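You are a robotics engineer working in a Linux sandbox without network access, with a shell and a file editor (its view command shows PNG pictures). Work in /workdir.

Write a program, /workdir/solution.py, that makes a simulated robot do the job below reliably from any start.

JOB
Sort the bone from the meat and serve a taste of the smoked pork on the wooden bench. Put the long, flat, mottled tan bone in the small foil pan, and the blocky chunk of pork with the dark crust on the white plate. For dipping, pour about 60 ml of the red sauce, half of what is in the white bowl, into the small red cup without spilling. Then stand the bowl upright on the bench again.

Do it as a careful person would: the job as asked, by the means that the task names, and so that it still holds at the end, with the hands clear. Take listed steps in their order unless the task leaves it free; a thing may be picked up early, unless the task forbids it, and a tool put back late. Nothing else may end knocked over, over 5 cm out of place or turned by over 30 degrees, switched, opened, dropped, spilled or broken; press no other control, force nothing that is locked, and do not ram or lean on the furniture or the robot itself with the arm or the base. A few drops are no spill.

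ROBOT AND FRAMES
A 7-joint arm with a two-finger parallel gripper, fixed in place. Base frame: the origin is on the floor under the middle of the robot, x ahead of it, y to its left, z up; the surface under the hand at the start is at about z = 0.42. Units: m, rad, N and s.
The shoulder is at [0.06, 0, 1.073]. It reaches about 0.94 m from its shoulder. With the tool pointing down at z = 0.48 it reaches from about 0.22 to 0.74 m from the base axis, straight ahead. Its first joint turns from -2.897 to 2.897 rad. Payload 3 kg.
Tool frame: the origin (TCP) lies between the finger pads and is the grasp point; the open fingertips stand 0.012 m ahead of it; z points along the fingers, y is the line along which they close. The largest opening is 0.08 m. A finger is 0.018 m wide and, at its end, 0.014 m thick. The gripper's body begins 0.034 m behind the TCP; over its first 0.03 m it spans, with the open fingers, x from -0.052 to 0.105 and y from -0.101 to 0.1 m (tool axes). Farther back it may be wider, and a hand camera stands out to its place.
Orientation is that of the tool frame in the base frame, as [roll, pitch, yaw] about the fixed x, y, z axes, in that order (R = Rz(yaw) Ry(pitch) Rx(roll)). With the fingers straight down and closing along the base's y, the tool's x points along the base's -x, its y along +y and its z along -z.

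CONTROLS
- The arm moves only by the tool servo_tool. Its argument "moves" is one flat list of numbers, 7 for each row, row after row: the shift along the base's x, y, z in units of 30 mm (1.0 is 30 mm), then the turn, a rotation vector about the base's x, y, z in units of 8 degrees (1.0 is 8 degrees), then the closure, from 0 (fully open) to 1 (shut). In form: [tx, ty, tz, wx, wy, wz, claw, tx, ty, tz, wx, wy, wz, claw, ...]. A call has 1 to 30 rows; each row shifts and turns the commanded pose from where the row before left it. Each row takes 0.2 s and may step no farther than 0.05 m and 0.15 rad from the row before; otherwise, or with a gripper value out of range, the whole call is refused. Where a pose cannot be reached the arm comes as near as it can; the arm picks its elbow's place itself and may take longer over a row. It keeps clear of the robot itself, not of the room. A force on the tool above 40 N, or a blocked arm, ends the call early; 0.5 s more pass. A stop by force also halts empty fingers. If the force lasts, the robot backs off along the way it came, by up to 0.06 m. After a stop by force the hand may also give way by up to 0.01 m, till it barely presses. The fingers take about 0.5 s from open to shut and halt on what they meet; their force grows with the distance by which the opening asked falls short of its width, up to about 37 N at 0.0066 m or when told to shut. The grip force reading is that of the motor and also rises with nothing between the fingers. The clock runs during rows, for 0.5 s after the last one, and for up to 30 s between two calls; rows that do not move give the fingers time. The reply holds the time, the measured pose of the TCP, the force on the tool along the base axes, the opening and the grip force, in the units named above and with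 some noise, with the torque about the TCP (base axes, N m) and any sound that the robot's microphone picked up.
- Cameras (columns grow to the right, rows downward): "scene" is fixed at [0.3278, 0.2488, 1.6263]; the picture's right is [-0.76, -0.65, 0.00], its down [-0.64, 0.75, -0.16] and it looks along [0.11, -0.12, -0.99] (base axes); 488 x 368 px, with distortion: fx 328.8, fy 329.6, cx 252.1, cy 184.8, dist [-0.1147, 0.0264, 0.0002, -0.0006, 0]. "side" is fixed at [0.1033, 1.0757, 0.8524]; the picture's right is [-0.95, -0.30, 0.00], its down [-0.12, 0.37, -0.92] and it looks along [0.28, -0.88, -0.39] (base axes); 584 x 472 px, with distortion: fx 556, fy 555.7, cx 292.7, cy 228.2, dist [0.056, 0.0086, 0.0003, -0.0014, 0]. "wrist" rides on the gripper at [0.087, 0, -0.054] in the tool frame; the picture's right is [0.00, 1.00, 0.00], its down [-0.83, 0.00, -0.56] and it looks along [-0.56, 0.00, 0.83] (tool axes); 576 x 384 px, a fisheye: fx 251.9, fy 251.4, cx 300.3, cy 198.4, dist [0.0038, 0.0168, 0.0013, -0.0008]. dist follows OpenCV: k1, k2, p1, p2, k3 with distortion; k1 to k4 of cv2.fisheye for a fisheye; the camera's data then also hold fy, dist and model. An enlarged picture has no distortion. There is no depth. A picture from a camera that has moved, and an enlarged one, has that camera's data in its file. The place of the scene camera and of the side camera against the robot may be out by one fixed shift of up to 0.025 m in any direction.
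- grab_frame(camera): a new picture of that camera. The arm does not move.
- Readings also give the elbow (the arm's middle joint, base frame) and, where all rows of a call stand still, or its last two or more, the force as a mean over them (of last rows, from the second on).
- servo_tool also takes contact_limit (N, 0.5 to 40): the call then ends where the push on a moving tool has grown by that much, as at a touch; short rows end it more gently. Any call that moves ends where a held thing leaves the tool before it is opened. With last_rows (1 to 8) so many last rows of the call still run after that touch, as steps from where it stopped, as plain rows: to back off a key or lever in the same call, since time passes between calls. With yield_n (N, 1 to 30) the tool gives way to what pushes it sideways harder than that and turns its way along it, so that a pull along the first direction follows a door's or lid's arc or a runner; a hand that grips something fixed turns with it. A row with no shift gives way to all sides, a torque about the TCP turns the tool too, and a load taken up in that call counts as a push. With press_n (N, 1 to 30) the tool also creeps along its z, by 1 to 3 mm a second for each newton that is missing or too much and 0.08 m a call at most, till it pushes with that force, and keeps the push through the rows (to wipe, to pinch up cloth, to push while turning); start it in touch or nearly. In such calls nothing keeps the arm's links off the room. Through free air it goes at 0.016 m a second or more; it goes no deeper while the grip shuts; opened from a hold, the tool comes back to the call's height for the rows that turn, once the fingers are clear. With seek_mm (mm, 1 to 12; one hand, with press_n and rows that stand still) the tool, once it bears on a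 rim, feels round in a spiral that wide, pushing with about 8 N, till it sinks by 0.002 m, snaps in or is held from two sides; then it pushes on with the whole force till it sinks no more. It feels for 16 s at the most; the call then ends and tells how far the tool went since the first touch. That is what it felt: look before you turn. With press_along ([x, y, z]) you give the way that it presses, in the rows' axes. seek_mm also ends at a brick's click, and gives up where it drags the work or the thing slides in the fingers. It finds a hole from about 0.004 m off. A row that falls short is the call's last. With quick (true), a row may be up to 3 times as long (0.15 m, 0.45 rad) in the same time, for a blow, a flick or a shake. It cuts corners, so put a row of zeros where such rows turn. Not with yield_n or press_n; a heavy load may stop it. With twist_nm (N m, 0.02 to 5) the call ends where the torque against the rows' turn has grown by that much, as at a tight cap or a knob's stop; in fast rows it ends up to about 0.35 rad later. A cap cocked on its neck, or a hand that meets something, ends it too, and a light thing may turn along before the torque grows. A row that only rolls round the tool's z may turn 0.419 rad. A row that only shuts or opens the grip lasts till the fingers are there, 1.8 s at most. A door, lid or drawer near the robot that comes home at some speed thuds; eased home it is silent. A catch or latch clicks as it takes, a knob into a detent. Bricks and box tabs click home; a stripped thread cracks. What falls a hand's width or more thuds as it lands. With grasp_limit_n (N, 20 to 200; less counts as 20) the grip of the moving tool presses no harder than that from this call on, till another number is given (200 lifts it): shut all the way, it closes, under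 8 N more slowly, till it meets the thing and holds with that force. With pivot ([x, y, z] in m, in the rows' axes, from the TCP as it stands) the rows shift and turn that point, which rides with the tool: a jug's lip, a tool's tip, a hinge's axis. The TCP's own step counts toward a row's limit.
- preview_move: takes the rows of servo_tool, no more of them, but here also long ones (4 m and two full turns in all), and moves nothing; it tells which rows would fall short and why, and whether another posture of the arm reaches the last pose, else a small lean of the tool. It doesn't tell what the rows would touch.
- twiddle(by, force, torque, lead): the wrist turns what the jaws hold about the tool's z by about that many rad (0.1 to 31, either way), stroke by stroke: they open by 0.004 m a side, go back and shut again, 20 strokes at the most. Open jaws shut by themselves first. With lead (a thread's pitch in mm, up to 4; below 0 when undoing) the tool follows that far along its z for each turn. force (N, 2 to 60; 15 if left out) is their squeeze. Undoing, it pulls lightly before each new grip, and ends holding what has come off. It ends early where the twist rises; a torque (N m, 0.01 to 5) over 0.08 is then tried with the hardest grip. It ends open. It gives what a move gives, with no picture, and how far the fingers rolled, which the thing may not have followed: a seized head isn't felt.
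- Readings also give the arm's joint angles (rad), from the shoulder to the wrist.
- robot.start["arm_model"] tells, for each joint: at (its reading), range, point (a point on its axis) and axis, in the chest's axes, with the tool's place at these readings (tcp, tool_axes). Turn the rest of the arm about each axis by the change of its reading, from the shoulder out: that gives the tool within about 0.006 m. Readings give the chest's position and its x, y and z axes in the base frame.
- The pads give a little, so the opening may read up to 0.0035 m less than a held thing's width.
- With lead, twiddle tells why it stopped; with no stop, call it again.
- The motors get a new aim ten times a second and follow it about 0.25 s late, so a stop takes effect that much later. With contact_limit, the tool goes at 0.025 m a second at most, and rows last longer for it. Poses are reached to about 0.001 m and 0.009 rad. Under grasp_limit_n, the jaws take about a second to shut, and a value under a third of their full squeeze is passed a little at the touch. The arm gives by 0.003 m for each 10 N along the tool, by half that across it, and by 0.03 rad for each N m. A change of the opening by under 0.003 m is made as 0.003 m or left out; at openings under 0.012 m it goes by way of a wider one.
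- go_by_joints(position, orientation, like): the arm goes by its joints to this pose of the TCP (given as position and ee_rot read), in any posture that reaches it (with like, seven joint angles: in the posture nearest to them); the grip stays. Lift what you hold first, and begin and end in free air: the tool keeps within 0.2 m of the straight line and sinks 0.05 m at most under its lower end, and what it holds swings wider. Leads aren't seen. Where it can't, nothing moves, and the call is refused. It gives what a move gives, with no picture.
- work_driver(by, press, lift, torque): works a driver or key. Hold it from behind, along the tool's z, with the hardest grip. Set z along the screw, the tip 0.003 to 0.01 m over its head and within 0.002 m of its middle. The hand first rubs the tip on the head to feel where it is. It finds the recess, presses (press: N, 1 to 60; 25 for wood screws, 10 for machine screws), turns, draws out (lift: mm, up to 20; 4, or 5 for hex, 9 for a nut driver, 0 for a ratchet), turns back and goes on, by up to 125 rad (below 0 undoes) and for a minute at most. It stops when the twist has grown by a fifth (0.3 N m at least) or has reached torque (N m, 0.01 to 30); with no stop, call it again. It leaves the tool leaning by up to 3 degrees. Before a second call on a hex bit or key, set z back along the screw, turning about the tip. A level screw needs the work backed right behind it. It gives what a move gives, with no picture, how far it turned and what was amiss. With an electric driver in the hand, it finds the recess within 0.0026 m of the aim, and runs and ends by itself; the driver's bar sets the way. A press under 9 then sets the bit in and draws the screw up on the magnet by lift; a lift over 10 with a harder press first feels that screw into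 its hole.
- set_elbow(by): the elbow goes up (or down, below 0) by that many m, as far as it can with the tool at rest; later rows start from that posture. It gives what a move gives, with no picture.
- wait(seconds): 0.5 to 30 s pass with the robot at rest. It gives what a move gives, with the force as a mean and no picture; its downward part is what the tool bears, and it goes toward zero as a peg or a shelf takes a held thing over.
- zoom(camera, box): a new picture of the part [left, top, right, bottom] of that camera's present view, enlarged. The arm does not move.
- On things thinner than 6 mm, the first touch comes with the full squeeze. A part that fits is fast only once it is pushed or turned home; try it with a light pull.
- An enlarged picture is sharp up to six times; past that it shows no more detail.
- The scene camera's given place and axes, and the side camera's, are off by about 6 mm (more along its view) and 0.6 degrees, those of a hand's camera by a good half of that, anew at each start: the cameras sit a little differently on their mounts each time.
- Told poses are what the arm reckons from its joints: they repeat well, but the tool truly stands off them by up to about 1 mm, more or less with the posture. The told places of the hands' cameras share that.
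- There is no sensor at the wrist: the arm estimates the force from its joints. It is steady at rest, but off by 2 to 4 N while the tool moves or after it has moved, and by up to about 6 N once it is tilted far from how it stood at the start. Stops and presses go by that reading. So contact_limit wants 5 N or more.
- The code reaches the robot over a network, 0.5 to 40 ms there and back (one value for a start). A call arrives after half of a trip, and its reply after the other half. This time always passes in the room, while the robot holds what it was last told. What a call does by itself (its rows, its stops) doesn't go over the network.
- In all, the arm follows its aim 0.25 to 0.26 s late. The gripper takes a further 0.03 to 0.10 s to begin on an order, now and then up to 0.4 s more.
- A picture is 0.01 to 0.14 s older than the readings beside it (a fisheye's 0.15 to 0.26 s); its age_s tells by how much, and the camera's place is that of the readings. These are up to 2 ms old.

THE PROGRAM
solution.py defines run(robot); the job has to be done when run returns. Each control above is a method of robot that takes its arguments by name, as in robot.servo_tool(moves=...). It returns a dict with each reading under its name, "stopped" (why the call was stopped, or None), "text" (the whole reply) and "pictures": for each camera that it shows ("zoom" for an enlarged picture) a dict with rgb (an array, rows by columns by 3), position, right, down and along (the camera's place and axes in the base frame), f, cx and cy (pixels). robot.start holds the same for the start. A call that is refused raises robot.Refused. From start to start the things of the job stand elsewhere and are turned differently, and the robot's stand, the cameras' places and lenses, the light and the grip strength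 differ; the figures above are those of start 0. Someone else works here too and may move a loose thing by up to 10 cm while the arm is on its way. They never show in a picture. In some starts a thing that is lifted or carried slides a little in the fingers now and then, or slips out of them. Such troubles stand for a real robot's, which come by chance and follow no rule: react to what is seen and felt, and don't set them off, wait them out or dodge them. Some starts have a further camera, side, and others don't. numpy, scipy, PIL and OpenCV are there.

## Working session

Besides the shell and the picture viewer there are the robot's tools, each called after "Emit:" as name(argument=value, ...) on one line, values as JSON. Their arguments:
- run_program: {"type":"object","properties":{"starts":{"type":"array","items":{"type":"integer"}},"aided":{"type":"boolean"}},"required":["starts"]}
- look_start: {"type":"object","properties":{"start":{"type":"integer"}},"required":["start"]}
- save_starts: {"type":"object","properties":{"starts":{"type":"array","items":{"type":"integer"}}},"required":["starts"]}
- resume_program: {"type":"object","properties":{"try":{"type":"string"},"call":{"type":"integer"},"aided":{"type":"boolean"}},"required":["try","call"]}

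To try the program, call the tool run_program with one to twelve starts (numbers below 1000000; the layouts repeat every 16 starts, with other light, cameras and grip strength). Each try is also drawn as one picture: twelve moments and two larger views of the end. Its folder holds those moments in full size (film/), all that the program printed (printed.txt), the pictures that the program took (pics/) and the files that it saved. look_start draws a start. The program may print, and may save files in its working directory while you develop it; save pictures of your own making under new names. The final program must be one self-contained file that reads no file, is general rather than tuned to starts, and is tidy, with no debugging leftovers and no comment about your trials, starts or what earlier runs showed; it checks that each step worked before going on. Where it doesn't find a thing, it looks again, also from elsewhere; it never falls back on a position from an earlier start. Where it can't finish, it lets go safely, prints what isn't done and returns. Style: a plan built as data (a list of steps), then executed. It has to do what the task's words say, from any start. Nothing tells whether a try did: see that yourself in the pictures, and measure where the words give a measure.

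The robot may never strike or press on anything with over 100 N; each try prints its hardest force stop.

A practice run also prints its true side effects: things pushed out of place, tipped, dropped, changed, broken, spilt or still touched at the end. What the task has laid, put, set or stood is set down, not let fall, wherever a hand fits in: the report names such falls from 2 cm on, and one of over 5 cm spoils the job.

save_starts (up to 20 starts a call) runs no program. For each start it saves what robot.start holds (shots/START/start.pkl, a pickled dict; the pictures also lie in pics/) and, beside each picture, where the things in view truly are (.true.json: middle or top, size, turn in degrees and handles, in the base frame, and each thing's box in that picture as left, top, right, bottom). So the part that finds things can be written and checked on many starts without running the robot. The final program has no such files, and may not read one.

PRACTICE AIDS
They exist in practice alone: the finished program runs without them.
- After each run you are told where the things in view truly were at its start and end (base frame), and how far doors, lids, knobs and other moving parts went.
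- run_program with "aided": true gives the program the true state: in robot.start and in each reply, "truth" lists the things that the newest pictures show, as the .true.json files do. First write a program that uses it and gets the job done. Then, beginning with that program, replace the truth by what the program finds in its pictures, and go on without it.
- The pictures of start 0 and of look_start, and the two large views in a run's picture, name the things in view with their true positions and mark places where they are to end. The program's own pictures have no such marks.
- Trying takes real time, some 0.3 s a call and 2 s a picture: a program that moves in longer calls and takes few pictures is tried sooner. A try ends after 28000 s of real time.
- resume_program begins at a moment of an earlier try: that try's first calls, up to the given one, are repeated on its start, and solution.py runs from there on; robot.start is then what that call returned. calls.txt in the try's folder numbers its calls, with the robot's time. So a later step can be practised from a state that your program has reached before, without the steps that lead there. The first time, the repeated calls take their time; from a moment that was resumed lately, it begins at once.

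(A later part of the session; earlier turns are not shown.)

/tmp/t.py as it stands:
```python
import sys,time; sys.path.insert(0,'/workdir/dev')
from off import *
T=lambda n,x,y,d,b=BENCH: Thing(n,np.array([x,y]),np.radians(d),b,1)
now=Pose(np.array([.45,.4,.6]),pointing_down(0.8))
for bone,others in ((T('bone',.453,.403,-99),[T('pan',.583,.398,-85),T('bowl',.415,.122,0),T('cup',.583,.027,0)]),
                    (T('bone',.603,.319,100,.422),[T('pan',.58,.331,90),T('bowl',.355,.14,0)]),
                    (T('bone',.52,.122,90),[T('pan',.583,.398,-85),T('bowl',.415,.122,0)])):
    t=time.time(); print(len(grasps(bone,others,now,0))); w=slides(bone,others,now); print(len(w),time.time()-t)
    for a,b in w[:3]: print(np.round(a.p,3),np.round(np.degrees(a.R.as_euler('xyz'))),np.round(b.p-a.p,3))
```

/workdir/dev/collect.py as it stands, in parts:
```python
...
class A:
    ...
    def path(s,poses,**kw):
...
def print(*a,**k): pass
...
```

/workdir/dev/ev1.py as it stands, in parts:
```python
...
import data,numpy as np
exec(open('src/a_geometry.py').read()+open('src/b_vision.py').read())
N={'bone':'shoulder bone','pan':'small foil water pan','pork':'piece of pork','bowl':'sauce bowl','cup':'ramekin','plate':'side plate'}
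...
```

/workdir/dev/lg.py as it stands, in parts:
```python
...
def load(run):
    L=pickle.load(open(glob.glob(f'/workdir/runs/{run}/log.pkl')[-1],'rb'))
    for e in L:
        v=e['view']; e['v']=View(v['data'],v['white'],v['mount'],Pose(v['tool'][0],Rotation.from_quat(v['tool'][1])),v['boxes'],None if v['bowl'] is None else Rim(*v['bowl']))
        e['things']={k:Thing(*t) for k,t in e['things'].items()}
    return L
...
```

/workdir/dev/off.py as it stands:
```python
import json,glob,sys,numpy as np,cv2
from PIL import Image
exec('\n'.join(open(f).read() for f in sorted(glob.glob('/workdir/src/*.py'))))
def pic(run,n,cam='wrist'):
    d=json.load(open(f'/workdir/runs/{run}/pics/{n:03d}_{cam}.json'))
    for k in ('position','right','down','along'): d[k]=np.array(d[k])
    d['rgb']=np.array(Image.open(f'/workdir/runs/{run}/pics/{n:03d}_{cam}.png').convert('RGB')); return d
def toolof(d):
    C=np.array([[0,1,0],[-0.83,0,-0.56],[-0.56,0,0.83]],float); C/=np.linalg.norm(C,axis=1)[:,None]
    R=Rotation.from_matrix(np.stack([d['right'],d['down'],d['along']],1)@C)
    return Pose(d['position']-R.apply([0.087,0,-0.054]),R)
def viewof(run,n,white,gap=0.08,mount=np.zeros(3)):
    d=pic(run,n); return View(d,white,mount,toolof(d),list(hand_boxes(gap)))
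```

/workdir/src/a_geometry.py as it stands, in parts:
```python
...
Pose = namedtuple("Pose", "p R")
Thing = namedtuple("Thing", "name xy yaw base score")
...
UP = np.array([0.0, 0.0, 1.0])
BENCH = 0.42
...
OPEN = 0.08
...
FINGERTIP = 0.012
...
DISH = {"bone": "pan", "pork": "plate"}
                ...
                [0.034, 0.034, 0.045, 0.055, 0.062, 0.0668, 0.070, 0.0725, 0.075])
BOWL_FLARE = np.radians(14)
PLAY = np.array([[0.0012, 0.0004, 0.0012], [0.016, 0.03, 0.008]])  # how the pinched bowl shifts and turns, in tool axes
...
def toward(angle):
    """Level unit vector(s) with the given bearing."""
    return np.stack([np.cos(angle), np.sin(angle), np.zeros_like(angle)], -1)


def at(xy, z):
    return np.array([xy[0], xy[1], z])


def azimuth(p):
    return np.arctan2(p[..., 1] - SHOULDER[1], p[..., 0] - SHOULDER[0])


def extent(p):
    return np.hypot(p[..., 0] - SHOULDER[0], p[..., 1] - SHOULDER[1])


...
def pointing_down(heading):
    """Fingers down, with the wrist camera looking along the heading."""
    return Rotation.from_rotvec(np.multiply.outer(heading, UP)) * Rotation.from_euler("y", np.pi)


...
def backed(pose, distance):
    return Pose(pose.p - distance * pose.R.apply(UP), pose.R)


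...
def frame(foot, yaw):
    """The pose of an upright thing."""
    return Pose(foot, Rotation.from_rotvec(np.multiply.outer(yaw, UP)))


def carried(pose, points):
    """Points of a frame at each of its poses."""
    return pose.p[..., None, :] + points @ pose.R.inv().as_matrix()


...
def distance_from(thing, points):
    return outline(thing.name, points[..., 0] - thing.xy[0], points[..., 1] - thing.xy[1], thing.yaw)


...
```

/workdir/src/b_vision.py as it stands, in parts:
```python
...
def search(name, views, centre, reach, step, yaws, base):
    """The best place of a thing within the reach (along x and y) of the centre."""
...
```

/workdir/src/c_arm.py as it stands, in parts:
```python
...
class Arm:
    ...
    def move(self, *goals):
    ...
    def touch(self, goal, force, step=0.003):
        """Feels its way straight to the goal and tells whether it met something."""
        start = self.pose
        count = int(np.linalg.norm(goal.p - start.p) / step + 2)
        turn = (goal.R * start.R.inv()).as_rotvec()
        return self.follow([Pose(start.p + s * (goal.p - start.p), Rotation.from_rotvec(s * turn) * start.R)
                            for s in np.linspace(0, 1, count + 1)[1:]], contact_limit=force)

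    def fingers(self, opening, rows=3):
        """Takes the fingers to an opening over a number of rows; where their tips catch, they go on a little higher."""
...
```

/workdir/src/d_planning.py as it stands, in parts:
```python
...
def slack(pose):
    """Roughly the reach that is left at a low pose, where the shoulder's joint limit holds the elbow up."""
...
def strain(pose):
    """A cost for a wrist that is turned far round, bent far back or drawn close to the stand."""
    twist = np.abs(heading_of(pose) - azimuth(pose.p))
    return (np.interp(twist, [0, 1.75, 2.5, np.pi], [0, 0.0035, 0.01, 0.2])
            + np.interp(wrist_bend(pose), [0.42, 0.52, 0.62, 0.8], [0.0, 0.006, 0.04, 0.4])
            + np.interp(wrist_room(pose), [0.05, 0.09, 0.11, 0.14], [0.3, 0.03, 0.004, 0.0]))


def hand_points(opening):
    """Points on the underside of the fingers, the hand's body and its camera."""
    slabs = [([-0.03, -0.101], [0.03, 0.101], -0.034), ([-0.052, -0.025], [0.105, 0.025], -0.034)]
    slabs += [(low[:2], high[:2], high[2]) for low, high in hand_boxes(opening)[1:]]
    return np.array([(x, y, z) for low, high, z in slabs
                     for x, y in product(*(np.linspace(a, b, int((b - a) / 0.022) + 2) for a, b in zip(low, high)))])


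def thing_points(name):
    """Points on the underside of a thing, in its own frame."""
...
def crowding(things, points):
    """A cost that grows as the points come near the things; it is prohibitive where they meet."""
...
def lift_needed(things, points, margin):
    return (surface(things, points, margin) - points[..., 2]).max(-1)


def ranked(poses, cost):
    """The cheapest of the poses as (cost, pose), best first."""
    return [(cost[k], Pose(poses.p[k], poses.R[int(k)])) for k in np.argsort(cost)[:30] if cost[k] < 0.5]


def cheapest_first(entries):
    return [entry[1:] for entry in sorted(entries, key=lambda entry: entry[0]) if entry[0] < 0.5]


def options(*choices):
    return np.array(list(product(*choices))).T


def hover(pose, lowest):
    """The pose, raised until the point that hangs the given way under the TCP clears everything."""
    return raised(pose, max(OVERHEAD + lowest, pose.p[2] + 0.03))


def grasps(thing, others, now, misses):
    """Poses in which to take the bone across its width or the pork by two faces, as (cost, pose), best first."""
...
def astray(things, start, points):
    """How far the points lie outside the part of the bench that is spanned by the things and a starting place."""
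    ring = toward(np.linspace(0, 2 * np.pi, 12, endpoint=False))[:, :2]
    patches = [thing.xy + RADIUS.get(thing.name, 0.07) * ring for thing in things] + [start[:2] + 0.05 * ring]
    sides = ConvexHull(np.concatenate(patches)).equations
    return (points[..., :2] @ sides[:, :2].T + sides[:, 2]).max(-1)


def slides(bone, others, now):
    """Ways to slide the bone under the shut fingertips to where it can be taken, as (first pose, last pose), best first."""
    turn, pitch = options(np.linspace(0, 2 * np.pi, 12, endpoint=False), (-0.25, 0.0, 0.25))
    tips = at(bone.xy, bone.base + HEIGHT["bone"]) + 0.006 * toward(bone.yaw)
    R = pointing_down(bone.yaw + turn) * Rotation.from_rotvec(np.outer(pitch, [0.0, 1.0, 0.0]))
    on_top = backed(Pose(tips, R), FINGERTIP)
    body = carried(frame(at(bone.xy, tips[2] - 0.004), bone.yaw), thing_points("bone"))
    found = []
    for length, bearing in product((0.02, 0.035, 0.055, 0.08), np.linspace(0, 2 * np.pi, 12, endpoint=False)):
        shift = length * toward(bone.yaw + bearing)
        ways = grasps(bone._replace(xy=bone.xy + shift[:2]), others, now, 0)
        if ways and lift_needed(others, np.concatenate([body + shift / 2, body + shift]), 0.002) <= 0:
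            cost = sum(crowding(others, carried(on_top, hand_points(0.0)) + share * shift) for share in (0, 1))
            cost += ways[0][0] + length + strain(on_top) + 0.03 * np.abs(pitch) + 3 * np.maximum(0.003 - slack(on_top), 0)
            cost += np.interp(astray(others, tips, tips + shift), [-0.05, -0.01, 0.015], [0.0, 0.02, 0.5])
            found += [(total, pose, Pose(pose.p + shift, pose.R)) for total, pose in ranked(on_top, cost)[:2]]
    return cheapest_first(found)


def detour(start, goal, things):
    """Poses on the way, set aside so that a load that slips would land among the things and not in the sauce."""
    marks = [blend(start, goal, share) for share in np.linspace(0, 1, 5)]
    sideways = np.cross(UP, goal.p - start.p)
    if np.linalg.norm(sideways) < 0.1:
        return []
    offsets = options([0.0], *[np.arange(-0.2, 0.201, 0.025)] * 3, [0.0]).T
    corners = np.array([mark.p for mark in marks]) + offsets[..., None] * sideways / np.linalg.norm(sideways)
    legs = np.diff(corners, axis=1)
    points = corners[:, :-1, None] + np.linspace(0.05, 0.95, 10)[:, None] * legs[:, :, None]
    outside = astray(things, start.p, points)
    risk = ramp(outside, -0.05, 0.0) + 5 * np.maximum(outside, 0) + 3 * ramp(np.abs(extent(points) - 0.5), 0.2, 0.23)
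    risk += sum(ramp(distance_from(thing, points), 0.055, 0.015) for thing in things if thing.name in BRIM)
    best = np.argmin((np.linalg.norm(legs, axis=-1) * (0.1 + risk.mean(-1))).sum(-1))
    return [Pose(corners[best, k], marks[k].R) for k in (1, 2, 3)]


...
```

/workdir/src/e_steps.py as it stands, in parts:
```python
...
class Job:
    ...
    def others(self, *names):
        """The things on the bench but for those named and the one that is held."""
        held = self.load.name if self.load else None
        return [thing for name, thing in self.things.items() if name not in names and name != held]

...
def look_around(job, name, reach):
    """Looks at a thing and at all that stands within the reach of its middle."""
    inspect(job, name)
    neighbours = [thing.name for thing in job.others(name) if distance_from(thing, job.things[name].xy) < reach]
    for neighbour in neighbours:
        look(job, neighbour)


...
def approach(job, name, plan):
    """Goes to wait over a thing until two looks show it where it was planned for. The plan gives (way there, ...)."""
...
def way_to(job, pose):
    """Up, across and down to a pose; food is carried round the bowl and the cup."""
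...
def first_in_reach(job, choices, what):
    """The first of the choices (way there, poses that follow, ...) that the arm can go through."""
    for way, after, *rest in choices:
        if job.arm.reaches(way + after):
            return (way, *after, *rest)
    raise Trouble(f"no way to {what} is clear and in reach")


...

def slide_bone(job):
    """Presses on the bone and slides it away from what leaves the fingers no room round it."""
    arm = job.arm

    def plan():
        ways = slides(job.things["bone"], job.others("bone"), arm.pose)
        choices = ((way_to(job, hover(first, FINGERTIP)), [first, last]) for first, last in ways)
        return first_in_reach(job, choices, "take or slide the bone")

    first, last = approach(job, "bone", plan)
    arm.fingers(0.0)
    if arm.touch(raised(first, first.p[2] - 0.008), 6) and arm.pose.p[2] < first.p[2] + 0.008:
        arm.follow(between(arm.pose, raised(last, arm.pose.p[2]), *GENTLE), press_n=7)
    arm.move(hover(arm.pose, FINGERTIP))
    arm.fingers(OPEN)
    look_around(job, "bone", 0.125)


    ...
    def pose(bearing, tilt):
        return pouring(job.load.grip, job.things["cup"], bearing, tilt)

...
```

Emit:
run_program(starts=[141,118,124,126], aided=true)

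```text
start 141: the program ran to its end; ended at 132 s after 64 calls; force stops 1, the hardest at 40 N; side effects: none; picture: runs/061_start141/film.png
truly, at the start (base frame, m): shoulder bone middle [0.453, 0.403, 0.426], turned -99.0 degrees; small foil water pan middle [0.614, 0.324, 0.445], turned -85.0 degrees; piece of pork middle [0.696, -0.115, 0.447], turned 82.0 degrees; side plate middle [0.43, -0.244, 0.43], turned -90.0 degrees; sauce bowl middle [0.415, 0.122, 0.451], turned -176.0 degrees; ramekin middle [0.583, 0.027, 0.443], turned -11.0 degrees; right deck bench top [0.54, 0.1, 0.42], turned -90.0 degrees
truly, at the end (base frame, m): shoulder bone middle [0.614, 0.322, 0.43], turned 101.0 degrees; small foil water pan middle [0.614, 0.324, 0.445], turned -85.0 degrees; piece of pork middle [0.696, -0.115, 0.447], turned 82.0 degrees; side plate middle [0.43, -0.244, 0.43], turned -90.0 degrees; sauce bowl middle [0.415, 0.122, 0.451], turned -176.0 degrees; ramekin middle [0.583, 0.027, 0.443], turned -11.0 degrees; right deck bench top [0.54, 0.1, 0.42], turned -90.0 degrees; meat claw middle [0.5, 0.556, 0.431], turned -90.0 degrees
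jam [ 32. -26.] went [-1.  0.] turned 0 pan 16
True

start 118: the program ran to its end; ended at 185 s after 82 calls; force stops 0; side effects: none; picture: runs/061_start118/film.png
truly, at the start (base frame, m): shoulder bone middle [0.38, 0.437, 0.426], turned 0.0 degrees; small foil water pan middle [0.58, 0.437, 0.445], turned -90.0 degrees; piece of pork middle [0.623, 0.082, 0.447], turned 73.0 degrees; side plate middle [0.554, -0.351, 0.43], turned 2.0 degrees; sauce bowl middle [0.411, 0.159, 0.451], turned -49.0 degrees; ramekin middle [0.329, -0.067, 0.443], turned -100.0 degrees; right deck bench top [0.49, -0.15, 0.42], turned -90.0 degrees
truly, at the end (base frame, m): shoulder bone middle [0.579, 0.44, 0.43], turned 83.0 degrees; small foil water pan middle [0.58, 0.437, 0.445], turned -90.0 degrees; piece of pork middle [0.623, 0.082, 0.447], turned 73.0 degrees; side plate middle [0.554, -0.351, 0.43], turned 2.0 degrees; sauce bowl middle [0.411, 0.159, 0.451], turned -49.0 degrees; ramekin middle [0.329, -0.067, 0.443], turned -100.0 degrees; right deck bench top [0.49, -0.15, 0.42], turned -90.0 degrees; meat claw middle [0.45, 0.665, 0.431], turned -90.0 degrees
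jam [  34. -131.] went [  34. -127.] turned 0 bowl 0
slid [-1. 14.] -10 11
True

start 124: the program ran to its end; ended at 491 s after 213 calls; force stops 2, the hardest at 40 N; side effects: pork right bone tipped; picture: runs/061_start124/film.png
truly, at the start (base frame, m): shoulder bone middle [0.393, 0.121, 0.426], turned 123.0 degrees; small foil water pan middle [0.59, 0.118, 0.445], turned -7.0 degrees; piece of pork middle [0.629, -0.08, 0.447], turned -79.0 degrees; side plate middle [0.44, -0.484, 0.43], turned 76.0 degrees; sauce bowl middle [0.466, -0.149, 0.451], turned -177.0 degrees; ramekin middle [0.402, -0.294, 0.443], turned -79.0 degrees; right deck bench top [0.54, -0.15, 0.42], turned -90.0 degrees; meat claw middle [0.5, 0.34, 0.431], turned -90.0 degrees
truly, at the end (base frame, m): shoulder bone middle [0.584, 0.123, 0.43], turned 171.0 degrees; small foil water pan middle [0.59, 0.118, 0.445], turned -7.0 degrees; piece of pork middle [0.629, -0.08, 0.447], turned -79.0 degrees; side plate middle [0.44, -0.484, 0.43], turned 76.0 degrees; sauce bowl middle [0.466, -0.149, 0.451], turned -177.0 degrees; ramekin middle [0.402, -0.294, 0.443], turned -79.0 degrees; right deck bench top [0.54, -0.15, 0.42], turned -90.0 degrees; meat claw middle [0.5, 0.34, 0.431], turned -90.0 degrees
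jam [ 58. -73.] went [ 58. -70.] turned 0 pan 0
slid [-31.  16.] 0 21
Trying to put the bone in the foil pan: the fingers did not close on the bone.
slid [-3. -1.] -2 0
Trying to put the bone in the foil pan: no way to take the bone is clear and in reach.
slid [-15.   4.] 0 16
Trying to put the bone in the foil pan: the bone slipped out of the fingers.
Trying to put the bone in the foil pan: the bone slipped out of the fingers.
slid [  0. -27.] 0 11
Trying to put the bone in the foil pan: a move was stopped in row 7: the held thing left the tool.
While letting go: the bone slipped out of the fingers.
Trying to put the bone in the foil pan: a move was stopped in row 3: the held thing left the tool.
While letting go: the bone slipped out of the fingers.
True

start 126: the program ran to its end; ended at 230 s after 109 calls; force stops 2, the hardest at 40 N; side effects: none; picture: runs/061_start126/film.png
truly, at the start (base frame, m): shoulder bone middle [0.38, 0.436, 0.426], turned 0.0 degrees; small foil water pan middle [0.623, 0.351, 0.445], turned -93.0 degrees; piece of pork middle [0.566, 0.142, 0.447], turned -117.0 degrees; side plate middle [0.539, -0.22, 0.43], turned -27.0 degrees; sauce bowl middle [0.359, 0.177, 0.451], turned -73.0 degrees; ramekin middle [0.58, 0.038, 0.443], turned 179.0 degrees; right deck bench top [0.49, -0.15, 0.42], turned -90.0 degrees
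truly, at the end (base frame, m): shoulder bone middle [0.63, 0.345, 0.43], turned 85.0 degrees; small foil water pan middle [0.623, 0.351, 0.445], turned -93.0 degrees; piece of pork middle [0.566, 0.142, 0.447], turned -117.0 degrees; side plate middle [0.539, -0.22, 0.43], turned -27.0 degrees; sauce bowl middle [0.359, 0.177, 0.451], turned -73.0 degrees; ramekin middle [0.58, 0.038, 0.443], turned 179.0 degrees; right deck bench top [0.49, -0.15, 0.42], turned -90.0 degrees; meat claw middle [0.45, 0.664, 0.431], turned -90.0 degrees
jam [-20. -97.] went [-19. -92.] turned 6 bowl 0
Trying to put the bone in the foil pan: the fingers did not close on the bone.
slid [0. 0.] 0 0
Trying to put the bone in the foil pan: no way to take the bone is clear and in reach.
slid [1. 3.] -2 7
True
```

```bash
cd /workdir; grep -n "#" runs/061_start141/log.txt | sed -n 12,20p | cut -c1-200; echo; for r in 118 126 124; do echo == $r; awk '/SLIDE/{f=14} f>0{print; f--}' runs/061_start$r/log.txt | cut -c1-190 | grep -v "^ *[0-9.]* see.*\(pan\|bowl\|cup\|pork\)"; done
```

```text
28:   #26 t49.8 n11 p[0.4518, 0.3983, 0.5135] e[-3.141, -0.003, 2.962] F[1.0, 0.1, -0.3] gap0.0799 0.0  []
29:   #27 t53.7 n4 p[0.4516, 0.3984, 0.5134] e[3.14, -0.003, 2.962] F[1.3, 0.3, -0.3] gap0.0 0.1  []
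30:   #28 t59.6 n27 p[0.4523, 0.3987, 0.4459] e[3.137, -0.002, 2.96] F[0.6, 0.2, -0.5] gap0.0 0.2 stopped in row 27: the force on the tool changed by as much as was asked; the commanded pose now lies 
31:   #29 t60.6 n21 p[0.4543, 0.3993, 0.4457] e[3.131, 0.0, 2.969] F[0.9, 0.3, -1.1] gap0.0 0.0 stopped in row 3: the force on the tool passed its limit at 40 N (the readings are from after the stop);
32:   #30 t62.0 n4 p[0.4543, 0.3993, 0.5138] e[3.131, 0.0, 2.969] F[0.2, 0.1, -0.8] gap0.0 0.1  []
33:   #31 t63.5 n4 p[0.4542, 0.3993, 0.5138] e[3.131, 0.0, 2.969] F[0.5, 0.3, -0.8] gap0.0799 0.1  []
34:   #32 t66.6 n13 p[0.4856, 0.378, 0.6102] e[-3.14, 0.005, -2.417] F[-0.4, 1.6, -3.8] gap0.0799 0.1  []
36:   #34 t68.8 n4 p[0.4527, 0.4045, 0.6103] e[-3.138, -0.004, -2.344] F[0.7, 1.5, -1.1] gap0.0799 0.0  []
39:   #36 t70.7 n3 p[0.4525, 0.4042, 0.6103] e[3.138, 0.002, -2.337] F[0.1, 0.8, -0.7] gap0.0799 0.1  []

== 118
 101.7 SLIDE
   #45 t106.9 n18 p[0.4184, 0.3069, 0.5136] e[-3.14, 0.002, 2.093] F[-0.9, 0.4, -0.1] gap0.0801 0.0  []
 106.9 see[18] bone r0.12 [0.411 0.312] 2 s0.83 z0.514 err 3/+2
 106.9 see[19] bone r0.03 [0.411 0.312] 2 s0.83 z0.514 err 3/+2
   #48 t112.5 n4 p[0.4185, 0.307, 0.5136] e[-3.14, 0.0, 2.093] F[-0.6, 0.4, -0.1] gap0.0 0.0  []
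   #49 t118.4 n27 p[0.4188, 0.3074, 0.446] e[-3.14, 0.0, 2.093] F[-0.1, 0.5, 0.9] gap0.0 0.0 stopped in row 27: the force on the tool changed by as much as was asked; the commanded pose now 
   #50 t122.5 n18 p[0.4176, 0.3422, 0.4458] e[-3.136, 0.004, 2.092] F[0.2, -0.7, 6.9] gap0.0 0.8  []
   #51 t123.8 n4 p[0.4178, 0.3425, 0.5121] e[-3.141, 0.0, 2.093] F[-0.1, -0.2, 0.0] gap0.0 0.0  []
   #52 t125.7 n4 p[0.4178, 0.3426, 0.5122] e[-3.141, 0.0, 2.093] F[-0.2, -0.2, 0.1] gap0.0801 0.0  []
   #53 t130.9 n23 p[0.413, 0.3074, 0.6101] e[3.141, 0.0, -2.424] F[-0.8, 0.8, 0.1] gap0.0801 0.3  []
 130.9 see[20] bone r0.12 [0.411 0.322] 350 s0.78 z0.610 err 3/-2
   #55 t134.2 n10 p[0.5809, 0.4367, 0.6099] e[3.14, 0.002, -2.442] F[-0.1, 0.5, -0.1] gap0.0801 0.0  []
   #57 t138.1 n13 p[0.4111, 0.1581, 0.6099] e[-3.138, -0.002, -2.716] F[-0.4, 0.4, 0.9] gap0.0801 0.0  []
== 126
 113.9 SLIDE
   #56 t119.8 n21 p[0.3627, 0.3289, 0.5138] e[-3.14, -0.007, 1.887] F[-0.1, -1.0, 0.4] gap0.0661 0.1  []
 119.8 see[21] bone r0.12 [0.357 0.334] 350 s0.83 z0.514 err 6/+2
 119.8 see[22] bone r0.03 [0.357 0.334] 350 s0.82 z0.514 err 6/+2
   #59 t124.7 n4 p[0.3627, 0.3291, 0.5137] e[-3.138, 0.0, 1.885] F[-0.7, -0.3, 0.1] gap0.0003 0.1  []
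   #60 t130.5 n27 p[0.3634, 0.3288, 0.4454] e[3.138, 0.0, 1.885] F[-0.8, -1.3, 0.1] gap0.0003 0.1 stopped in row 26: the force on the tool changed by as much as was asked; the commanded pose
   #61 t132.1 n18 p[0.3635, 0.3329, 0.4459] e[3.138, 0.0, 1.885] F[-0.6, -1.5, 3.4] gap0.0003 0.5 stopped in row 6: the force on the tool passed its limit at 40 N (the readings are from afte
   #62 t133.4 n4 p[0.3641, 0.3333, 0.5137] e[3.136, 0.0, 1.885] F[0.6, -0.8, -1.7] gap0.0003 0.1  []
   #63 t135.3 n4 p[0.3641, 0.3333, 0.5138] e[3.136, 0.0, 1.885] F[0.8, -0.8, -1.6] gap0.0801 0.0  []
   #64 t141.3 n27 p[0.3574, 0.3302, 0.611] e[-3.135, 0.002, -2.307] F[-1.0, 0.1, -2.1] gap0.0801 0.0  []
 141.3 see[23] bone r0.12 [0.357 0.33 ] 348 s0.82 z0.611 err 5/-1
   #66 t144.2 n8 p[0.3559, 0.177, 0.6093] e[3.135, -0.006, -2.6] F[0.0, 1.8, -1.5] gap0.0801 0.0  []
 144.2 TROUBLE no way to take the bone is clear and in reach
 150.3 SLIDE
   #74 t156.1 n21 p[0.3632, 0.3296, 0.5142] e[-3.141, 0.0, 1.883] F[0.7, -0.8, 0.5] gap0.0801 0.1  []
 156.1 see[27] bone r0.12 [0.357 0.334] 350 s0.83 z0.514 err 6/+1
 156.1 see[28] bone r0.03 [0.356 0.335] 350 s0.82 z0.514 err 7/+1
   #77 t161.8 n4 p[0.3631, 0.3297, 0.5144] e[-3.141, 0.0, 1.883] F[0.1, -0.5, -0.3] gap0.0 0.0  []
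   #78 t167.7 n27 p[0.3629, 0.3292, 0.4455] e[-3.141, -0.002, 1.883] F[0.1, -0.2, -0.4] gap0.0 0.1 stopped in row 27: the force on the tool changed by as much as was asked; the commanded pos
   #79 t169.6 n18 p[0.3653, 0.3392, 0.4456] e[-3.14, -0.002, 1.885] F[0.9, -0.6, 1.7] gap0.0 0.0 stopped in row 7: the force on the tool passed its limit at 40 N (the readings are from after
   #80 t170.9 n4 p[0.365, 0.3387, 0.5132] e[-3.141, -0.002, 1.883] F[1.3, 0.0, -1.6] gap0.0 0.1  []
   #81 t172.8 n4 p[0.3651, 0.3387, 0.5132] e[-3.141, -0.002, 1.883] F[1.4, -0.1, -1.5] gap0.0801 0.1  []
   #82 t178.8 n27 p[0.357, 0.3302, 0.611] e[3.14, 0.0, -2.307] F[1.1, 0.7, -1.6] gap0.0801 0.0  []
 178.8 see[29] bone r0.12 [0.358 0.333] 346 s0.82 z0.611 err 5/-1
   #84 t181.6 n8 p[0.3572, 0.1773, 0.6099] e[-3.138, -0.002, -2.595] F[-0.3, 0.8, -1.2] gap0.0801 0.0  []
   #87 t185.2 n11 p[0.3182, 0.3426, 0.5137] e[3.137, 0.202, 2.894] F[0.2, -1.2, -0.7] gap0.0801 0.1  []
== 124
  91.1 SLIDE
   #44 t95.1 n12 p[0.4464, 0.0522, 0.5137] e[-3.138, 0.0, -2.55] F[0.6, 0.3, 1.7] gap0.08 0.2  []
  95.1 see[18] bone r0.12 [0.451 0.048] 126 s0.87 z0.514 err 4/+3
  95.1 see[19] bone r0.03 [0.45  0.048] 126 s0.87 z0.514 err 4/+3
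   #47 t100.5 n4 p[0.4464, 0.0522, 0.5138] e[-3.138, 0.0, -2.552] F[0.6, 0.2, 1.7] gap0.0 22.7  []
   #48 t106.3 n27 p[0.4474, 0.0522, 0.4454] e[3.14, 0.002, -2.545] F[-0.2, 1.0, 1.0] gap0.0 22.2 stopped in row 26: the force on the tool changed by as much as was asked; the commanded pose 
   #49 t110.4 n18 p[0.4172, 0.0673, 0.4455] e[-3.14, 0.005, -2.545] F[2.7, -0.6, 5.5] gap0.0 22.1  []
   #50 t111.8 n4 p[0.4152, 0.0683, 0.5116] e[3.14, -0.004, -2.545] F[-0.3, 1.2, 0.1] gap0.0 22.2  []
   #51 t113.3 n4 p[0.4152, 0.0683, 0.5116] e[3.14, -0.004, -2.545] F[-0.4, 1.2, 0.0] gap0.08 0.0  []
   #52 t115.6 n9 p[0.4499, 0.0473, 0.6098] e[-3.142, 0.005, -3.023] F[0.5, 1.3, 1.0] gap0.08 0.0  []
 115.6 see[20] bone r0.12 [0.419 0.063] 124 s0.90 z0.610 err 4/+2
   #54 t117.8 n4 p[0.4198, 0.0622, 0.6099] e[3.142, -0.002, -2.967] F[2.0, 0.8, 0.1] gap0.08 0.0  []
 117.8 see[21] bone r0.12 [0.419 0.064] 124 s0.89 z0.610 err 3/+2
   #56 t120.8 n8 p[0.5892, 0.1173, 0.61] e[3.142, -0.004, -2.923] F[1.0, 0.5, 1.8] gap0.08 0.1  []
 157.9 SLIDE
   #75 t161.7 n8 p[0.4251, 0.0713, 0.5143] e[-3.14, -0.002, -2.726] F[0.5, 0.7, 1.8] gap0.066 0.0  []
 161.7 see[28] bone r0.12 [0.427 0.067] 114 s0.86 z0.514 err 4/+2
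 161.7 see[29] bone r0.03 [0.427 0.067] 114 s0.86 z0.514 err 4/+2
   #78 t166.9 n4 p[0.4253, 0.0714, 0.5144] e[-3.14, -0.002, -2.726] F[0.5, 0.8, 1.8] gap0.0 21.1  []
   #79 t172.7 n27 p[0.4249, 0.0717, 0.4454] e[-3.14, -0.002, -2.717] F[-0.4, 1.5, 1.4] gap0.0 20.8 stopped in row 26: the force on the tool changed by as much as was asked; the commanded pos
   #80 t174.7 n18 p[0.4161, 0.072, 0.4455] e[-3.134, 0.0, -2.719] F[1.2, 0.9, 0.4] gap0.0 0.1 stopped in row 8: the force on the tool passed its limit at 40 N (the readings are from after th
   #81 t176.1 n4 p[0.4166, 0.0721, 0.5144] e[-3.136, 0.0, -2.719] F[1.2, 1.6, -0.4] gap0.0 0.1  []
   #82 t178.0 n4 p[0.4166, 0.0721, 0.5143] e[-3.136, 0.0, -2.719] F[1.2, 1.5, -0.4] gap0.08 0.1  []
   #83 t179.7 n6 p[0.4271, 0.0667, 0.6098] e[3.141, -0.002, -2.965] F[1.2, 1.2, 0.3] gap0.08 0.1  []
 179.7 see[30] bone r0.12 [0.424 0.066] 112 s0.91 z0.610 err 4/+1
   #85 t182.6 n8 p[0.5906, 0.117, 0.6099] e[3.141, 0.0, -2.92] F[-0.7, -0.7, 1.2] gap0.08 0.1  []
 182.6 TROUBLE no way to take the bone is clear and in reach
 189.3 SLIDE
   #93 t193.2 n8 p[0.4213, 0.0716, 0.5143] e[-3.142, 0.002, -2.756] F[0.9, 2.8, 0.8] gap0.08 0.0  []
 193.2 see[34] bone r0.12 [0.424 0.066] 114 s0.86 z0.514 err 4/+3
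 193.2 see[35] bone r0.03 [0.424 0.066] 114 s0.86 z0.514 err 4/+3
   #96 t198.3 n4 p[0.4215, 0.0717, 0.5144] e[3.141, 0.002, -2.757] F[0.8, 2.9, 0.9] gap0.0 22.5  []
   #97 t204.1 n27 p[0.421, 0.0714, 0.4457] e[3.141, 0.002, -2.757] F[0.5, 2.1, 2.3] gap0.0 22.6 stopped in row 26: the force on the tool changed by as much as was asked; the commanded pose n
   #98 t207.6 n18 p[0.392, 0.0756, 0.4449] e[-3.138, 0.005, -2.758] F[1.3, -1.0, 1.6] gap0.0 0.2 stopped in row 16: the force on the tool passed its limit at 40 N (the readings are from afte
   #99 t208.9 n4 p[0.3916, 0.076, 0.5144] e[-3.14, 0.005, -2.758] F[1.2, 2.1, 0.6] gap0.0 0.0  []
   #100 t210.9 n4 p[0.3917, 0.0761, 0.5144] e[-3.14, 0.005, -2.756] F[1.2, 2.0, 0.6] gap0.08 0.0  []
   #101 t212.6 n6 p[0.4229, 0.0662, 0.6097] e[-3.138, 0.002, -2.959] F[1.0, 0.9, 1.1] gap0.08 0.0  []
 212.6 see[36] bone r0.12 [0.408 0.071] 112 s0.89 z0.610 err 5/+2
   #103 t215.4 n8 p[0.589, 0.1155, 0.6101] e[3.14, -0.002, -2.927] F[0.1, 0.2, 1.9] gap0.08 0.0  []
   #106 t222.6 n21 p[0.3941, 0.1082, 0.5142] e[-3.1, -0.195, -1.197] F[1.7, 1.5, 1.3] gap0.08 0.1  []
 322.0 SLIDE
   #140 t325.9 n8 p[0.4227, 0.0806, 0.5144] e[3.138, 0.002, -2.302] F[1.4, 1.7, 1.6] gap0.0 29.6  []
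 325.9 see[50] bone r0.12 [0.424 0.074] 110 s0.86 z0.514 err 5/+3
 325.9 see[51] bone r0.03 [0.424 0.074] 110 s0.86 z0.514 err 5/+3
   #143 t328.7 n4 p[0.4228, 0.0807, 0.5145] e[3.138, 0.002, -2.304] F[1.4, 1.8, 1.6] gap0.0 29.7  []
   #144 t334.6 n27 p[0.4219, 0.081, 0.4456] e[3.138, 0.002, -2.304] F[0.6, 2.4, 0.2] gap0.0 29.3 stopped in row 27: the force on the tool changed by as much as was asked; the commanded pose 
   #145 t338.7 n18 p[0.4158, 0.0475, 0.4455] e[-3.133, 0.001, -2.3] F[0.4, 3.5, 7.2] gap0.0 29.1  []
   #146 t340.0 n4 p[0.4151, 0.0461, 0.5119] e[-3.135, -0.002, -2.302] F[1.2, 2.0, -0.1] gap0.0 29.6  []
   #147 t341.9 n4 p[0.4151, 0.0462, 0.5119] e[-3.135, -0.002, -2.302] F[1.3, 1.9, -0.1] gap0.08 0.1  []
   #148 t344.7 n11 p[0.4238, 0.0748, 0.61] e[-3.141, 0.002, -2.937] F[1.3, 3.5, -0.4] gap0.08 0.2  []
 344.7 see[52] bone r0.12 [0.424 0.048] 108 s0.90 z0.610 err 3/+1
   #150 t347.6 n8 p[0.5902, 0.117, 0.6103] e[3.138, -0.004, -2.929] F[1.0, 1.7, 0.8] gap0.08 0.1  []
   #153 t353.7 n18 p[0.4357, 0.0106, 0.5141] e[3.1, -0.201, 1.893] F[-0.3, 1.6, 0.7] gap0.08 0.2  []
```

```bash
cd /workdir; for r in 124 126; do echo == $r; grep -v "see.*\(pan\|bowl\|cup\|pork\)" runs/061_start$r/log.txt | awk '{a[NR]=$0} END{for(i=1;i<=NR;i++) if (a[i]~/ n9 / && a[i]~/p\[[^]]*, 0\.4[2-5]/ || a[i]~/TROUBLE/ ) {if (a[i]!~/TROUBLE/) print a[i-2]; print a[i]; if (a[i]!~/TROUBLE/) print a[i+1]}}' | cut -c1-165; done
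```

```text
== 124
 137.5 see[25] bone r0.1 [0.423 0.062] 122 s0.79 z0.438 err 5/+0
   #66 t144.5 n9 p[0.3964, 0.0975, 0.4422] e[-3.107, -0.201, -0.979] F[-2.7, -0.4, 20.2] gap0.0 0.8  []
   #67 t147.0 n4 p[0.3962, 0.0976, 0.4424] e[-3.109, -0.201, -0.978] F[1.1, 0.8, 1.5] gap0.066 0.1  []
 148.3 TROUBLE the fingers did not close on the bone
 182.6 TROUBLE no way to take the bone is clear and in reach
 231.3 see[40] bone r0.1 [0.411 0.071] 110 s0.80 z0.439 err 5/+0
   #113 t256.4 n9 p[0.3965, 0.1087, 0.4403] e[-3.084, -0.194, -1.196] F[2.1, 2.3, 14.1] gap0.029 17.1  []
   #114 t258.3 n7 p[0.3937, 0.108, 0.5251] e[-3.098, -0.196, -1.192] F[1.9, 1.3, 0.8] gap0.0 29.9  []
 258.3 TROUBLE the bone slipped out of the fingers
 284.0 see[46] bone r0.1 [0.42  0.071] 108 s0.79 z0.438 err 6/+0
   #130 t309.4 n9 p[0.4041, 0.1119, 0.4395] e[-3.082, -0.096, -1.232] F[2.8, 2.2, 13.9] gap0.0293 17.9  []
   #131 t311.3 n7 p[0.4019, 0.1112, 0.52] e[-3.096, -0.101, -1.227] F[0.3, 1.5, 0.7] gap0.0 29.3  []
 311.3 TROUBLE the bone slipped out of the fingers
 362.5 see[56] bone r0.1 [0.427 0.047] 108 s0.86 z0.438 err 4/+1
   #160 t368.4 n9 p[0.4369, 0.0105, 0.4356] e[3.1, -0.2, 1.885] F[0.0, 3.0, 0.3] gap0.0295 17.5  []
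   #161 t370.3 n7 p[0.4361, 0.0103, 0.5255] e[3.1, -0.199, 1.885] F[0.2, 1.1, -0.4] gap0.0295 16.9  []
 372.2 TROUBLE a move was stopped in row 7: the held thing left the tool
 400.2 see[63] bone r0.1 [0.414 0.001] 122 s0.83 z0.438 err 1/-1
   #181 t406.5 n9 p[0.4197, -0.01, 0.4394] e[3.108, -0.199, 2.166] F[-0.1, 2.7, 11.7] gap0.0285 18.3  []
   #182 t407.9 n7 p[0.4177, -0.0106, 0.4734] e[3.107, -0.202, 2.167] F[0.6, 0.7, -0.4] gap0.0022 0.1 stopped in row 3: the held thing left the tool; the commanded po
 407.9 TROUBLE a move was stopped in row 3: the held thing left the tool
 434.1 see[69] bone r0.1 [0.405 0.002] 134 s0.75 z0.436 err 5/+0
   #198 t463.6 n9 p[0.3792, 0.0242, 0.433] e[3.14, 0.1, 2.337] F[1.1, 1.8, 0.9] gap0.0485 18.2  []
   #199 t465.6 n7 p[0.3793, 0.0241, 0.5186] e[3.14, 0.1, 2.337] F[0.6, 1.6, 0.5] gap0.0485 19.0  []
== 126
  96.9 see[18] bone r0.1 [0.355 0.344] 6 s0.81 z0.438 err 6/+0
   #47 t103.1 n9 p[0.3986, 0.3499, 0.443] e[-3.11, -0.293, -3.041] F[0.5, 2.7, 15.8] gap0.0003 1.1  []
   #48 t105.4 n4 p[0.3988, 0.3496, 0.4428] e[-3.108, -0.292, -3.042] F[-0.9, -0.3, -1.3] gap0.0661 0.1  []
 106.8 TROUBLE the fingers did not close on the bone
 144.2 TROUBLE no way to take the bone is clear and in reach
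 193.9 see[33] bone r0.1 [0.256 0.265] 96 s0.32 LOW z0.436 err 127/+109
   #94 t199.4 n9 p[0.319, 0.3424, 0.4338] e[-3.14, 0.202, 2.897] F[0.3, -0.1, -1.3] gap0.0288 17.4  []
   #95 t201.4 n7 p[0.3194, 0.3423, 0.5233] e[-3.14, 0.202, 2.897] F[1.3, -0.4, -2.3] gap0.0288 17.0  []
```

```bash
cd /workdir; ls shots | head -30 | tr '\n' ' '; cat > dev/lay.py <<'E'
import sys,time; sys.path.insert(0,'/workdir/dev')
from off import *
N={'bone':'shoulder bone','pan':'small foil water pan','pork':'piece of pork','bowl':'sauce bowl','cup':'ramekin','plate':'side plate'}
def layout(s):
    T={}
    for f in glob.glob(f'/workdir/shots/{s}/**/*.true.json',recursive=True):
        d=json.load(open(f)); d=d if isinstance(d,list) else next(v for v in d.values() if isinstance(v,list))
        for t in d: T[t['name']]=t
    return {n:Thing(n,np.array(T[m]['centre'][:2]),np.radians(T[m]['yaw']),BENCH,1) for n,m in N.items() if m in T},T
if __name__=='__main__':
  for s in range(16):
    th,_=layout(s)
    if 'bone' not in th: print(s,'?'); continue
    b=th['bone']; now=Pose(at(b.xy,.6),pointing_down(azimuth(b.xy)))
    w=grasps(b,[t for n,t in th.items() if n!='bone'],now,0)
    print(s,len(th),np.round(b.xy,2),round(w[0][0],3),np.round(w[0][1].R.as_euler('xyz'),2),round(float((w[0][1].p[:2]-b.xy)@toward(b.yaw)[:2]),3))
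E
python3 dev/lay.py
```

```text
0 1 10 11 12 13 14 15 2 3 4 5 6 7 8 9 0 6 [0.35 0.21] 0.006 [-3.14  0.   -3.11] 0.01
1 6 [0.35 0.17] 0.008 [3.14 0.   2.08] 0.01
2 6 [0.38 0.33] 0.006 [3.14 0.   3.14] 0.02
3 6 [0.46 0.32] 0.026 [-3.14  0.   -2.88] -0.04
4 6 [ 0.61 -0.04] 0.096 [-3.1   0.   -2.44] 0.01
5 6 [0.44 0.29] 0.101 [-3.1   0.2  -1.51] -0.04
6 6 [0.38 0.44] 0.003 [3.14 0.   3.14] 0.01
7 6 [0.34 0.53] 0.001 [-3.14  0.   -2.48] 0.01
8 6 [0.41 0.39] 0.074 [3.14 0.2  3.07] -0.04
9 6 [0.36 0.3 ] 0.098 [-3.14  0.   -2.91] -0.04
10 6 [0.57 0.03] 0.032 [3.14 0.   2.36] 0.01
11 6 [0.34 0.27] 0.007 [-3.14  0.   -3.05] 0.0
12 6 [0.39 0.12] 0.023 [-3.14 -0.3  -0.99] 0.01
13 6 [0.45 0.4 ] 0.087 [-3.1  -0.2  -1.73] -0.04
14 6 [0.38 0.44] 0.003 [3.14 0.   3.14] 0.01
15 6 [0.36 0.25] 0.006 [-3.14  0.    2.58] 0.01
```

```bash
cd /workdir; python3 - <<'E'
import glob,re,collections
S=collections.defaultdict(lambda: collections.Counter())
for f in sorted(glob.glob('runs/0[2-6]*_start*/printed.txt')):
    n,s=map(int,re.search(r'(\d+)_start(\d+)',f).groups()); t=open(f).read()
    if n<30 or n in (59,61) or not re.search('The job is done|Not done',t): continue
    c=S[s%16]; c['runs']+=1
    for l in t.splitlines():
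        if l.startswith('Trying to put the bone'): c[re.sub(r'row \d+','row',l.split(': ',1)[1])[:40]]+=1
for k in sorted(S): print(k,dict(S[k]))
E
```

```text
0 {'runs': 6, 'a move was stopped in row: the held thin': 1}
1 {'runs': 5, 'a move was stopped in row: the held thin': 3}
2 {'runs': 3, 'a move was stopped in row: the held thin': 1, 'no way to take the bone is clear and in ': 7}
3 {'runs': 4, 'a move was stopped in row: the held thin': 1}
4 {'runs': 3}
5 {'runs': 5}
6 {'runs': 6, 'a move was stopped in row: the held thin': 1}
7 {'runs': 4, 'a move was stopped in row: the held thin': 1}
8 {'runs': 5, 'a move was stopped in row: the held thin': 2}
9 {'runs': 3}
10 {'runs': 5}
11 {'runs': 2}
12 {'runs': 5}
13 {'runs': 4, 'the hand met something on its way to the': 1, 'no way to take the bone is clear and in ': 7}
14 {'runs': 5, 'a move was stopped in row: the held thin': 2}
15 {'runs': 6, 'a move was stopped in row: the held thin': 1}
```

```bash
cd /workdir; python3 - <<'E'
import re
p='src/d_planning.py'; s=open(p).read()
a=s.index('def slides('); b=s.index('def detour(')
s=s[:a]+'''def nudges(bone, others, now, to_beat):
    """Ways to push the bone with shut fingers to where a grasp costs less, as (first pose, last pose), best first."""
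    turn, pitch = options(np.arange(4) * np.pi / 2, np.linspace(-0.4, 0.4, 5))
    R = pointing_down(bone.yaw + turn) * Rotation.from_rotvec(np.outer(pitch, [0.0, 1.0, 0.0]))
    lying = frame(at(bone.xy, bone.base), bone.yaw)
    body = carried(lying, thing_points("bone")) + 0.01 * UP
    found = []
    for side, length in product(NUDGE_SPOTS, (0.02, 0.035, 0.055, 0.08)):
        spot, along = carried(lying, np.array([side[:3]]))[0], toward(bone.yaw + side[3])
        ways = grasps(bone._replace(xy=bone.xy + length * along[:2]), others, now, 0)
        swept = np.concatenate([body + share * length * along for share in (0.5, 1.0)])
        if not ways or ways[0][0] > to_beat or lift_needed(others, swept, 0.002) > 0:
            continue
        tips = spot - np.outer(0.009 + 0.005 * np.abs(np.sin(turn - side[3])), along)
        first = backed(Pose(tips + np.outer(0.009 * np.abs(np.sin(pitch)), UP), R), FINGERTIP)
        shift = (length + 0.004) * along
        cost = sum(crowding(others, carried(first, hand_points(0.0)) + share * shift) for share in (0, 0.5, 1))
        cost += 2 * ways[0][0] + 0.5 * length + strain(first) + 0.03 * np.abs(pitch) + 3 * np.maximum(-slack(first), 0)
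        cost += np.interp(astray(others, lying.p, lying.p + length * along), [-0.05, -0.01, 0.015], [0.0, 0.02, 0.5])
        found += [(total, pose, Pose(pose.p + shift, pose.R)) for total, pose in ranked(first, cost)[:3]]
    return cheapest_first(found)


'''+s[b:]
s=s.replace('''    for side, length in product(NUDGE_SPOTS, (0.02, 0.035, 0.055, 0.08)):
        spot, along = carried(lying, np.array([side[:3]]))[0], toward(bone.yaw + side[3])
''','''    for (spot, bearing), length in product(NUDGES, (0.02, 0.035, 0.055, 0.08)):
        along = toward(bone.yaw + bearing)
''').replace("tips = spot - np.outer(0.009 + 0.005 * np.abs(np.sin(turn - side[3])), along)","tips = carried(lying, np.array([spot])) - np.outer(0.009 + 0.005 * np.abs(np.sin(turn - bearing)), along)")
open(p,'w').write(s)
p='src/a_geometry.py'; s=open(p).read()
s=s.replace('''BOWL_FLARE =''','''# Where a fingertip begins to push the bone, in the bone's frame, and along which bearing.
NUDGES = [([0.008, -0.025, 0.002], np.pi / 2), ([0.008, 0.025, 0.002], -np.pi / 2),
          ([-0.075, 0.0, 0.002], 0.0), ([0.075, 0.0, 0.002], np.pi)]
BOWL_FLARE =''')
open(p,'w').write(s)
p='src/e_steps.py'; s=open(p).read()
a=s.index('def slide_bone('); b=s.index('    def plan():\n        poses = food_grasps')
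s=s[:a]+'''def make_room(job):
    """Pushes the bone into the open if the fingers find no room round it, or little room and a grasp has failed."""
    arm = job.arm
    ways = grasps(job.things["bone"], job.others("bone"), arm.pose, 0)
    to_beat = ways[0][0] - 0.04 if ways else 0.5

    def pushes():
        return nudges(job.things["bone"], job.others("bone"), arm.pose, to_beat)

    def plan():
        choices = ((way_to(job, hover(first, FINGERTIP)), [first, last]) for first, last in pushes())
        return first_in_reach(job, choices, "push the bone into the open")

    if ways and not (job.misses and pushes()):
        return
    first, last = approach(job, "bone", plan)
    arm.fingers(0.0)
    if not arm.touch(first, 8):
        arm.touch(last, 8)
    arm.move(hover(arm.pose, FINGERTIP))
    arm.fingers(OPEN)
    look_around(job, "bone", 0.125)


def pick_up(job, name):
    arm, dish = job.arm, DISH[name]
    look_around(job, name, 0.125)
    if name == "bone":
        make_room(job)

'''+s[b:]
open(p,'w').write(s)
E
sed -i 's/w=slides(bone,others,now)/w=nudges(bone,others,now,0.5)/' /tmp/t.py; python3 /tmp/t.py
cat > /tmp/u.py <<'E'
import sys; sys.path.insert(0,'/workdir/dev')
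from lay import *
rng=np.random.default_rng(0); n=0; none=0; saved=0; tot=0
for it in range(1500):
    th,T=layout(it%16) if it<16 else LL[it%16]
    if it<16: LL=globals().setdefault('LL',{}); LL[it]=(th,T)
    th=dict(th); name=rng.choice(['pan','bowl','bone','pork','cup'])
    th[name]=th[name]._replace(xy=th[name].xy+rng.uniform(.04,.1)*toward(rng.uniform(0,6.28))[:2])
    if not 0.3<extent(th[name].xy)<0.68: continue
    b=th['bone']; oth=[t for k,t in th.items() if k!='bone']
    body=carried(frame(at(b.xy,BENCH),b.yaw),thing_points('bone'))
    gap=min(distance_from(t,body).min() for t in oth)
    if gap<0.015: continue
    tot+=1
    now=Pose(at(b.xy,.6),pointing_down(azimuth(b.xy)))
    if gap<0.09 and not grasps(b,oth,now,0):
        none+=1; w=nudges(b,oth,now,0.5); saved+=bool(w)
        if not w: print('stuck',it%16,name,round(gap,3),[(t.name,round(float(distance_from(t,body).min()),3)) for t in oth if distance_from(t,body).min()<.1])
print(tot,none,saved)
E
timeout 500 python3 /tmp/u.py
```

```text
0
15 0.2207798957824707
[0.462 0.492 0.437] [180.  23. 171.] [-0.013 -0.083  0.   ]
[0.462 0.492 0.437] [-180.  -23.   -9.] [-0.013 -0.083  0.   ]
[0.465 0.491 0.436] [180.  11. 171.] [-0.013 -0.083  0.   ]
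0
0 0.16545915603637695
0
4 0.18182969093322754
[0.525 0.033 0.437] [-180.  -23.  180.] [0.    0.084 0.   ]
[0.525 0.033 0.437] [-180.  -23.  180.] [0.    0.059 0.   ]
[0.525 0.033 0.437] [-180.   23.   -0.] [0.    0.084 0.   ]
stuck 10 bowl 0.018 [('pan', 0.056), ('bowl', 0.018)]
stuck 8 bone 0.038 [('pan', 0.038), ('bowl', 0.044)]
stuck 9 bowl 0.02 [('pan', 0.078), ('bowl', 0.02)]
stuck 8 bone 0.023 [('pan', 0.038), ('bowl', 0.023)]
stuck 8 bone 0.018 [('pan', 0.051), ('bowl', 0.018)]
stuck 8 bone 0.025 [('pan', 0.025), ('bowl', 0.062)]
stuck 8 bone 0.031 [('pan', 0.031), ('bowl', 0.057)]
stuck 10 bone 0.015 [('pan', 0.065), ('bowl', 0.015)]
stuck 8 bone 0.018 [('pan', 0.018), ('bowl', 0.079)]
stuck 3 bowl 0.023 [('pan', 0.053), ('bowl', 0.023)]
stuck 3 bowl 0.029 [('pan', 0.053), ('bowl', 0.029)]
stuck 9 bone 0.019 [('pan', 0.077), ('bowl', 0.019)]
stuck 3 bowl 0.019 [('pan', 0.053), ('bowl', 0.019)]
1179 41 28
```

```bash
cd /workdir; python3 - <<'E'
p='src/d_planning.py'; s=open(p).read()
def rep(a,b):
    global s
    assert s.count(a)==1,a; s=s.replace(a,b)
rep("(0.02, 0.035, 0.055, 0.08)","(0.02, 0.035, 0.055, 0.08, 0.11)")
rep("cost = sum(crowding(others, carried(first, hand_points(0.0)) + share * shift) for share in (0, 0.5, 1))",
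    "cost = crowding(others, np.hstack([carried(first, hand_points(0.0)) + share * shift for share in (0, 0.5, 1)]))")
rep("        found += [(total, pose, Pose(pose.p + shift","        cost += 0.12 * abs(np.cos(bearing))  # pushed by an end it may veer\n        found += [(total, pose, Pose(pose.p + shift")
open(p,'w').write(s)
E
python3 /tmp/t.py; timeout 500 python3 /tmp/u.py
```

```text
0
18 0.2670891284942627
[0.465 0.491 0.436] [180.  11. 171.] [-0.018 -0.113  0.   ]
[0.462 0.492 0.437] [180.  23. 171.] [-0.018 -0.113  0.   ]
[0.465 0.491 0.436] [-180.  -11.   -9.] [-0.018 -0.113  0.   ]
0
0 0.2059774398803711
0
3 0.2261955738067627
[0.525 0.033 0.437] [-180.  -23.  180.] [0.    0.084 0.   ]
[0.525 0.033 0.437] [-180.  -23.  180.] [0.    0.059 0.   ]
[0.525 0.033 0.437] [-180.   23.   -0.] [0.    0.084 0.   ]
stuck 10 bowl 0.018 [('pan', 0.056), ('bowl', 0.018)]
stuck 8 bone 0.038 [('pan', 0.038), ('bowl', 0.044)]
stuck 9 bowl 0.02 [('pan', 0.078), ('bowl', 0.02)]
stuck 8 bone 0.023 [('pan', 0.038), ('bowl', 0.023)]
stuck 8 bone 0.018 [('pan', 0.051), ('bowl', 0.018)]
stuck 8 bone 0.025 [('pan', 0.025), ('bowl', 0.062)]
stuck 8 bone 0.031 [('pan', 0.031), ('bowl', 0.057)]
stuck 10 bone 0.015 [('pan', 0.065), ('bowl', 0.015)]
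stuck 8 bone 0.018 [('pan', 0.018), ('bowl', 0.079)]
stuck 3 bowl 0.023 [('pan', 0.053), ('bowl', 0.023)]
stuck 3 bowl 0.029 [('pan', 0.053), ('bowl', 0.029)]
stuck 9 bone 0.019 [('pan', 0.077), ('bowl', 0.019)]
stuck 3 bowl 0.019 [('pan', 0.053), ('bowl', 0.019)]
1179 41 28
```

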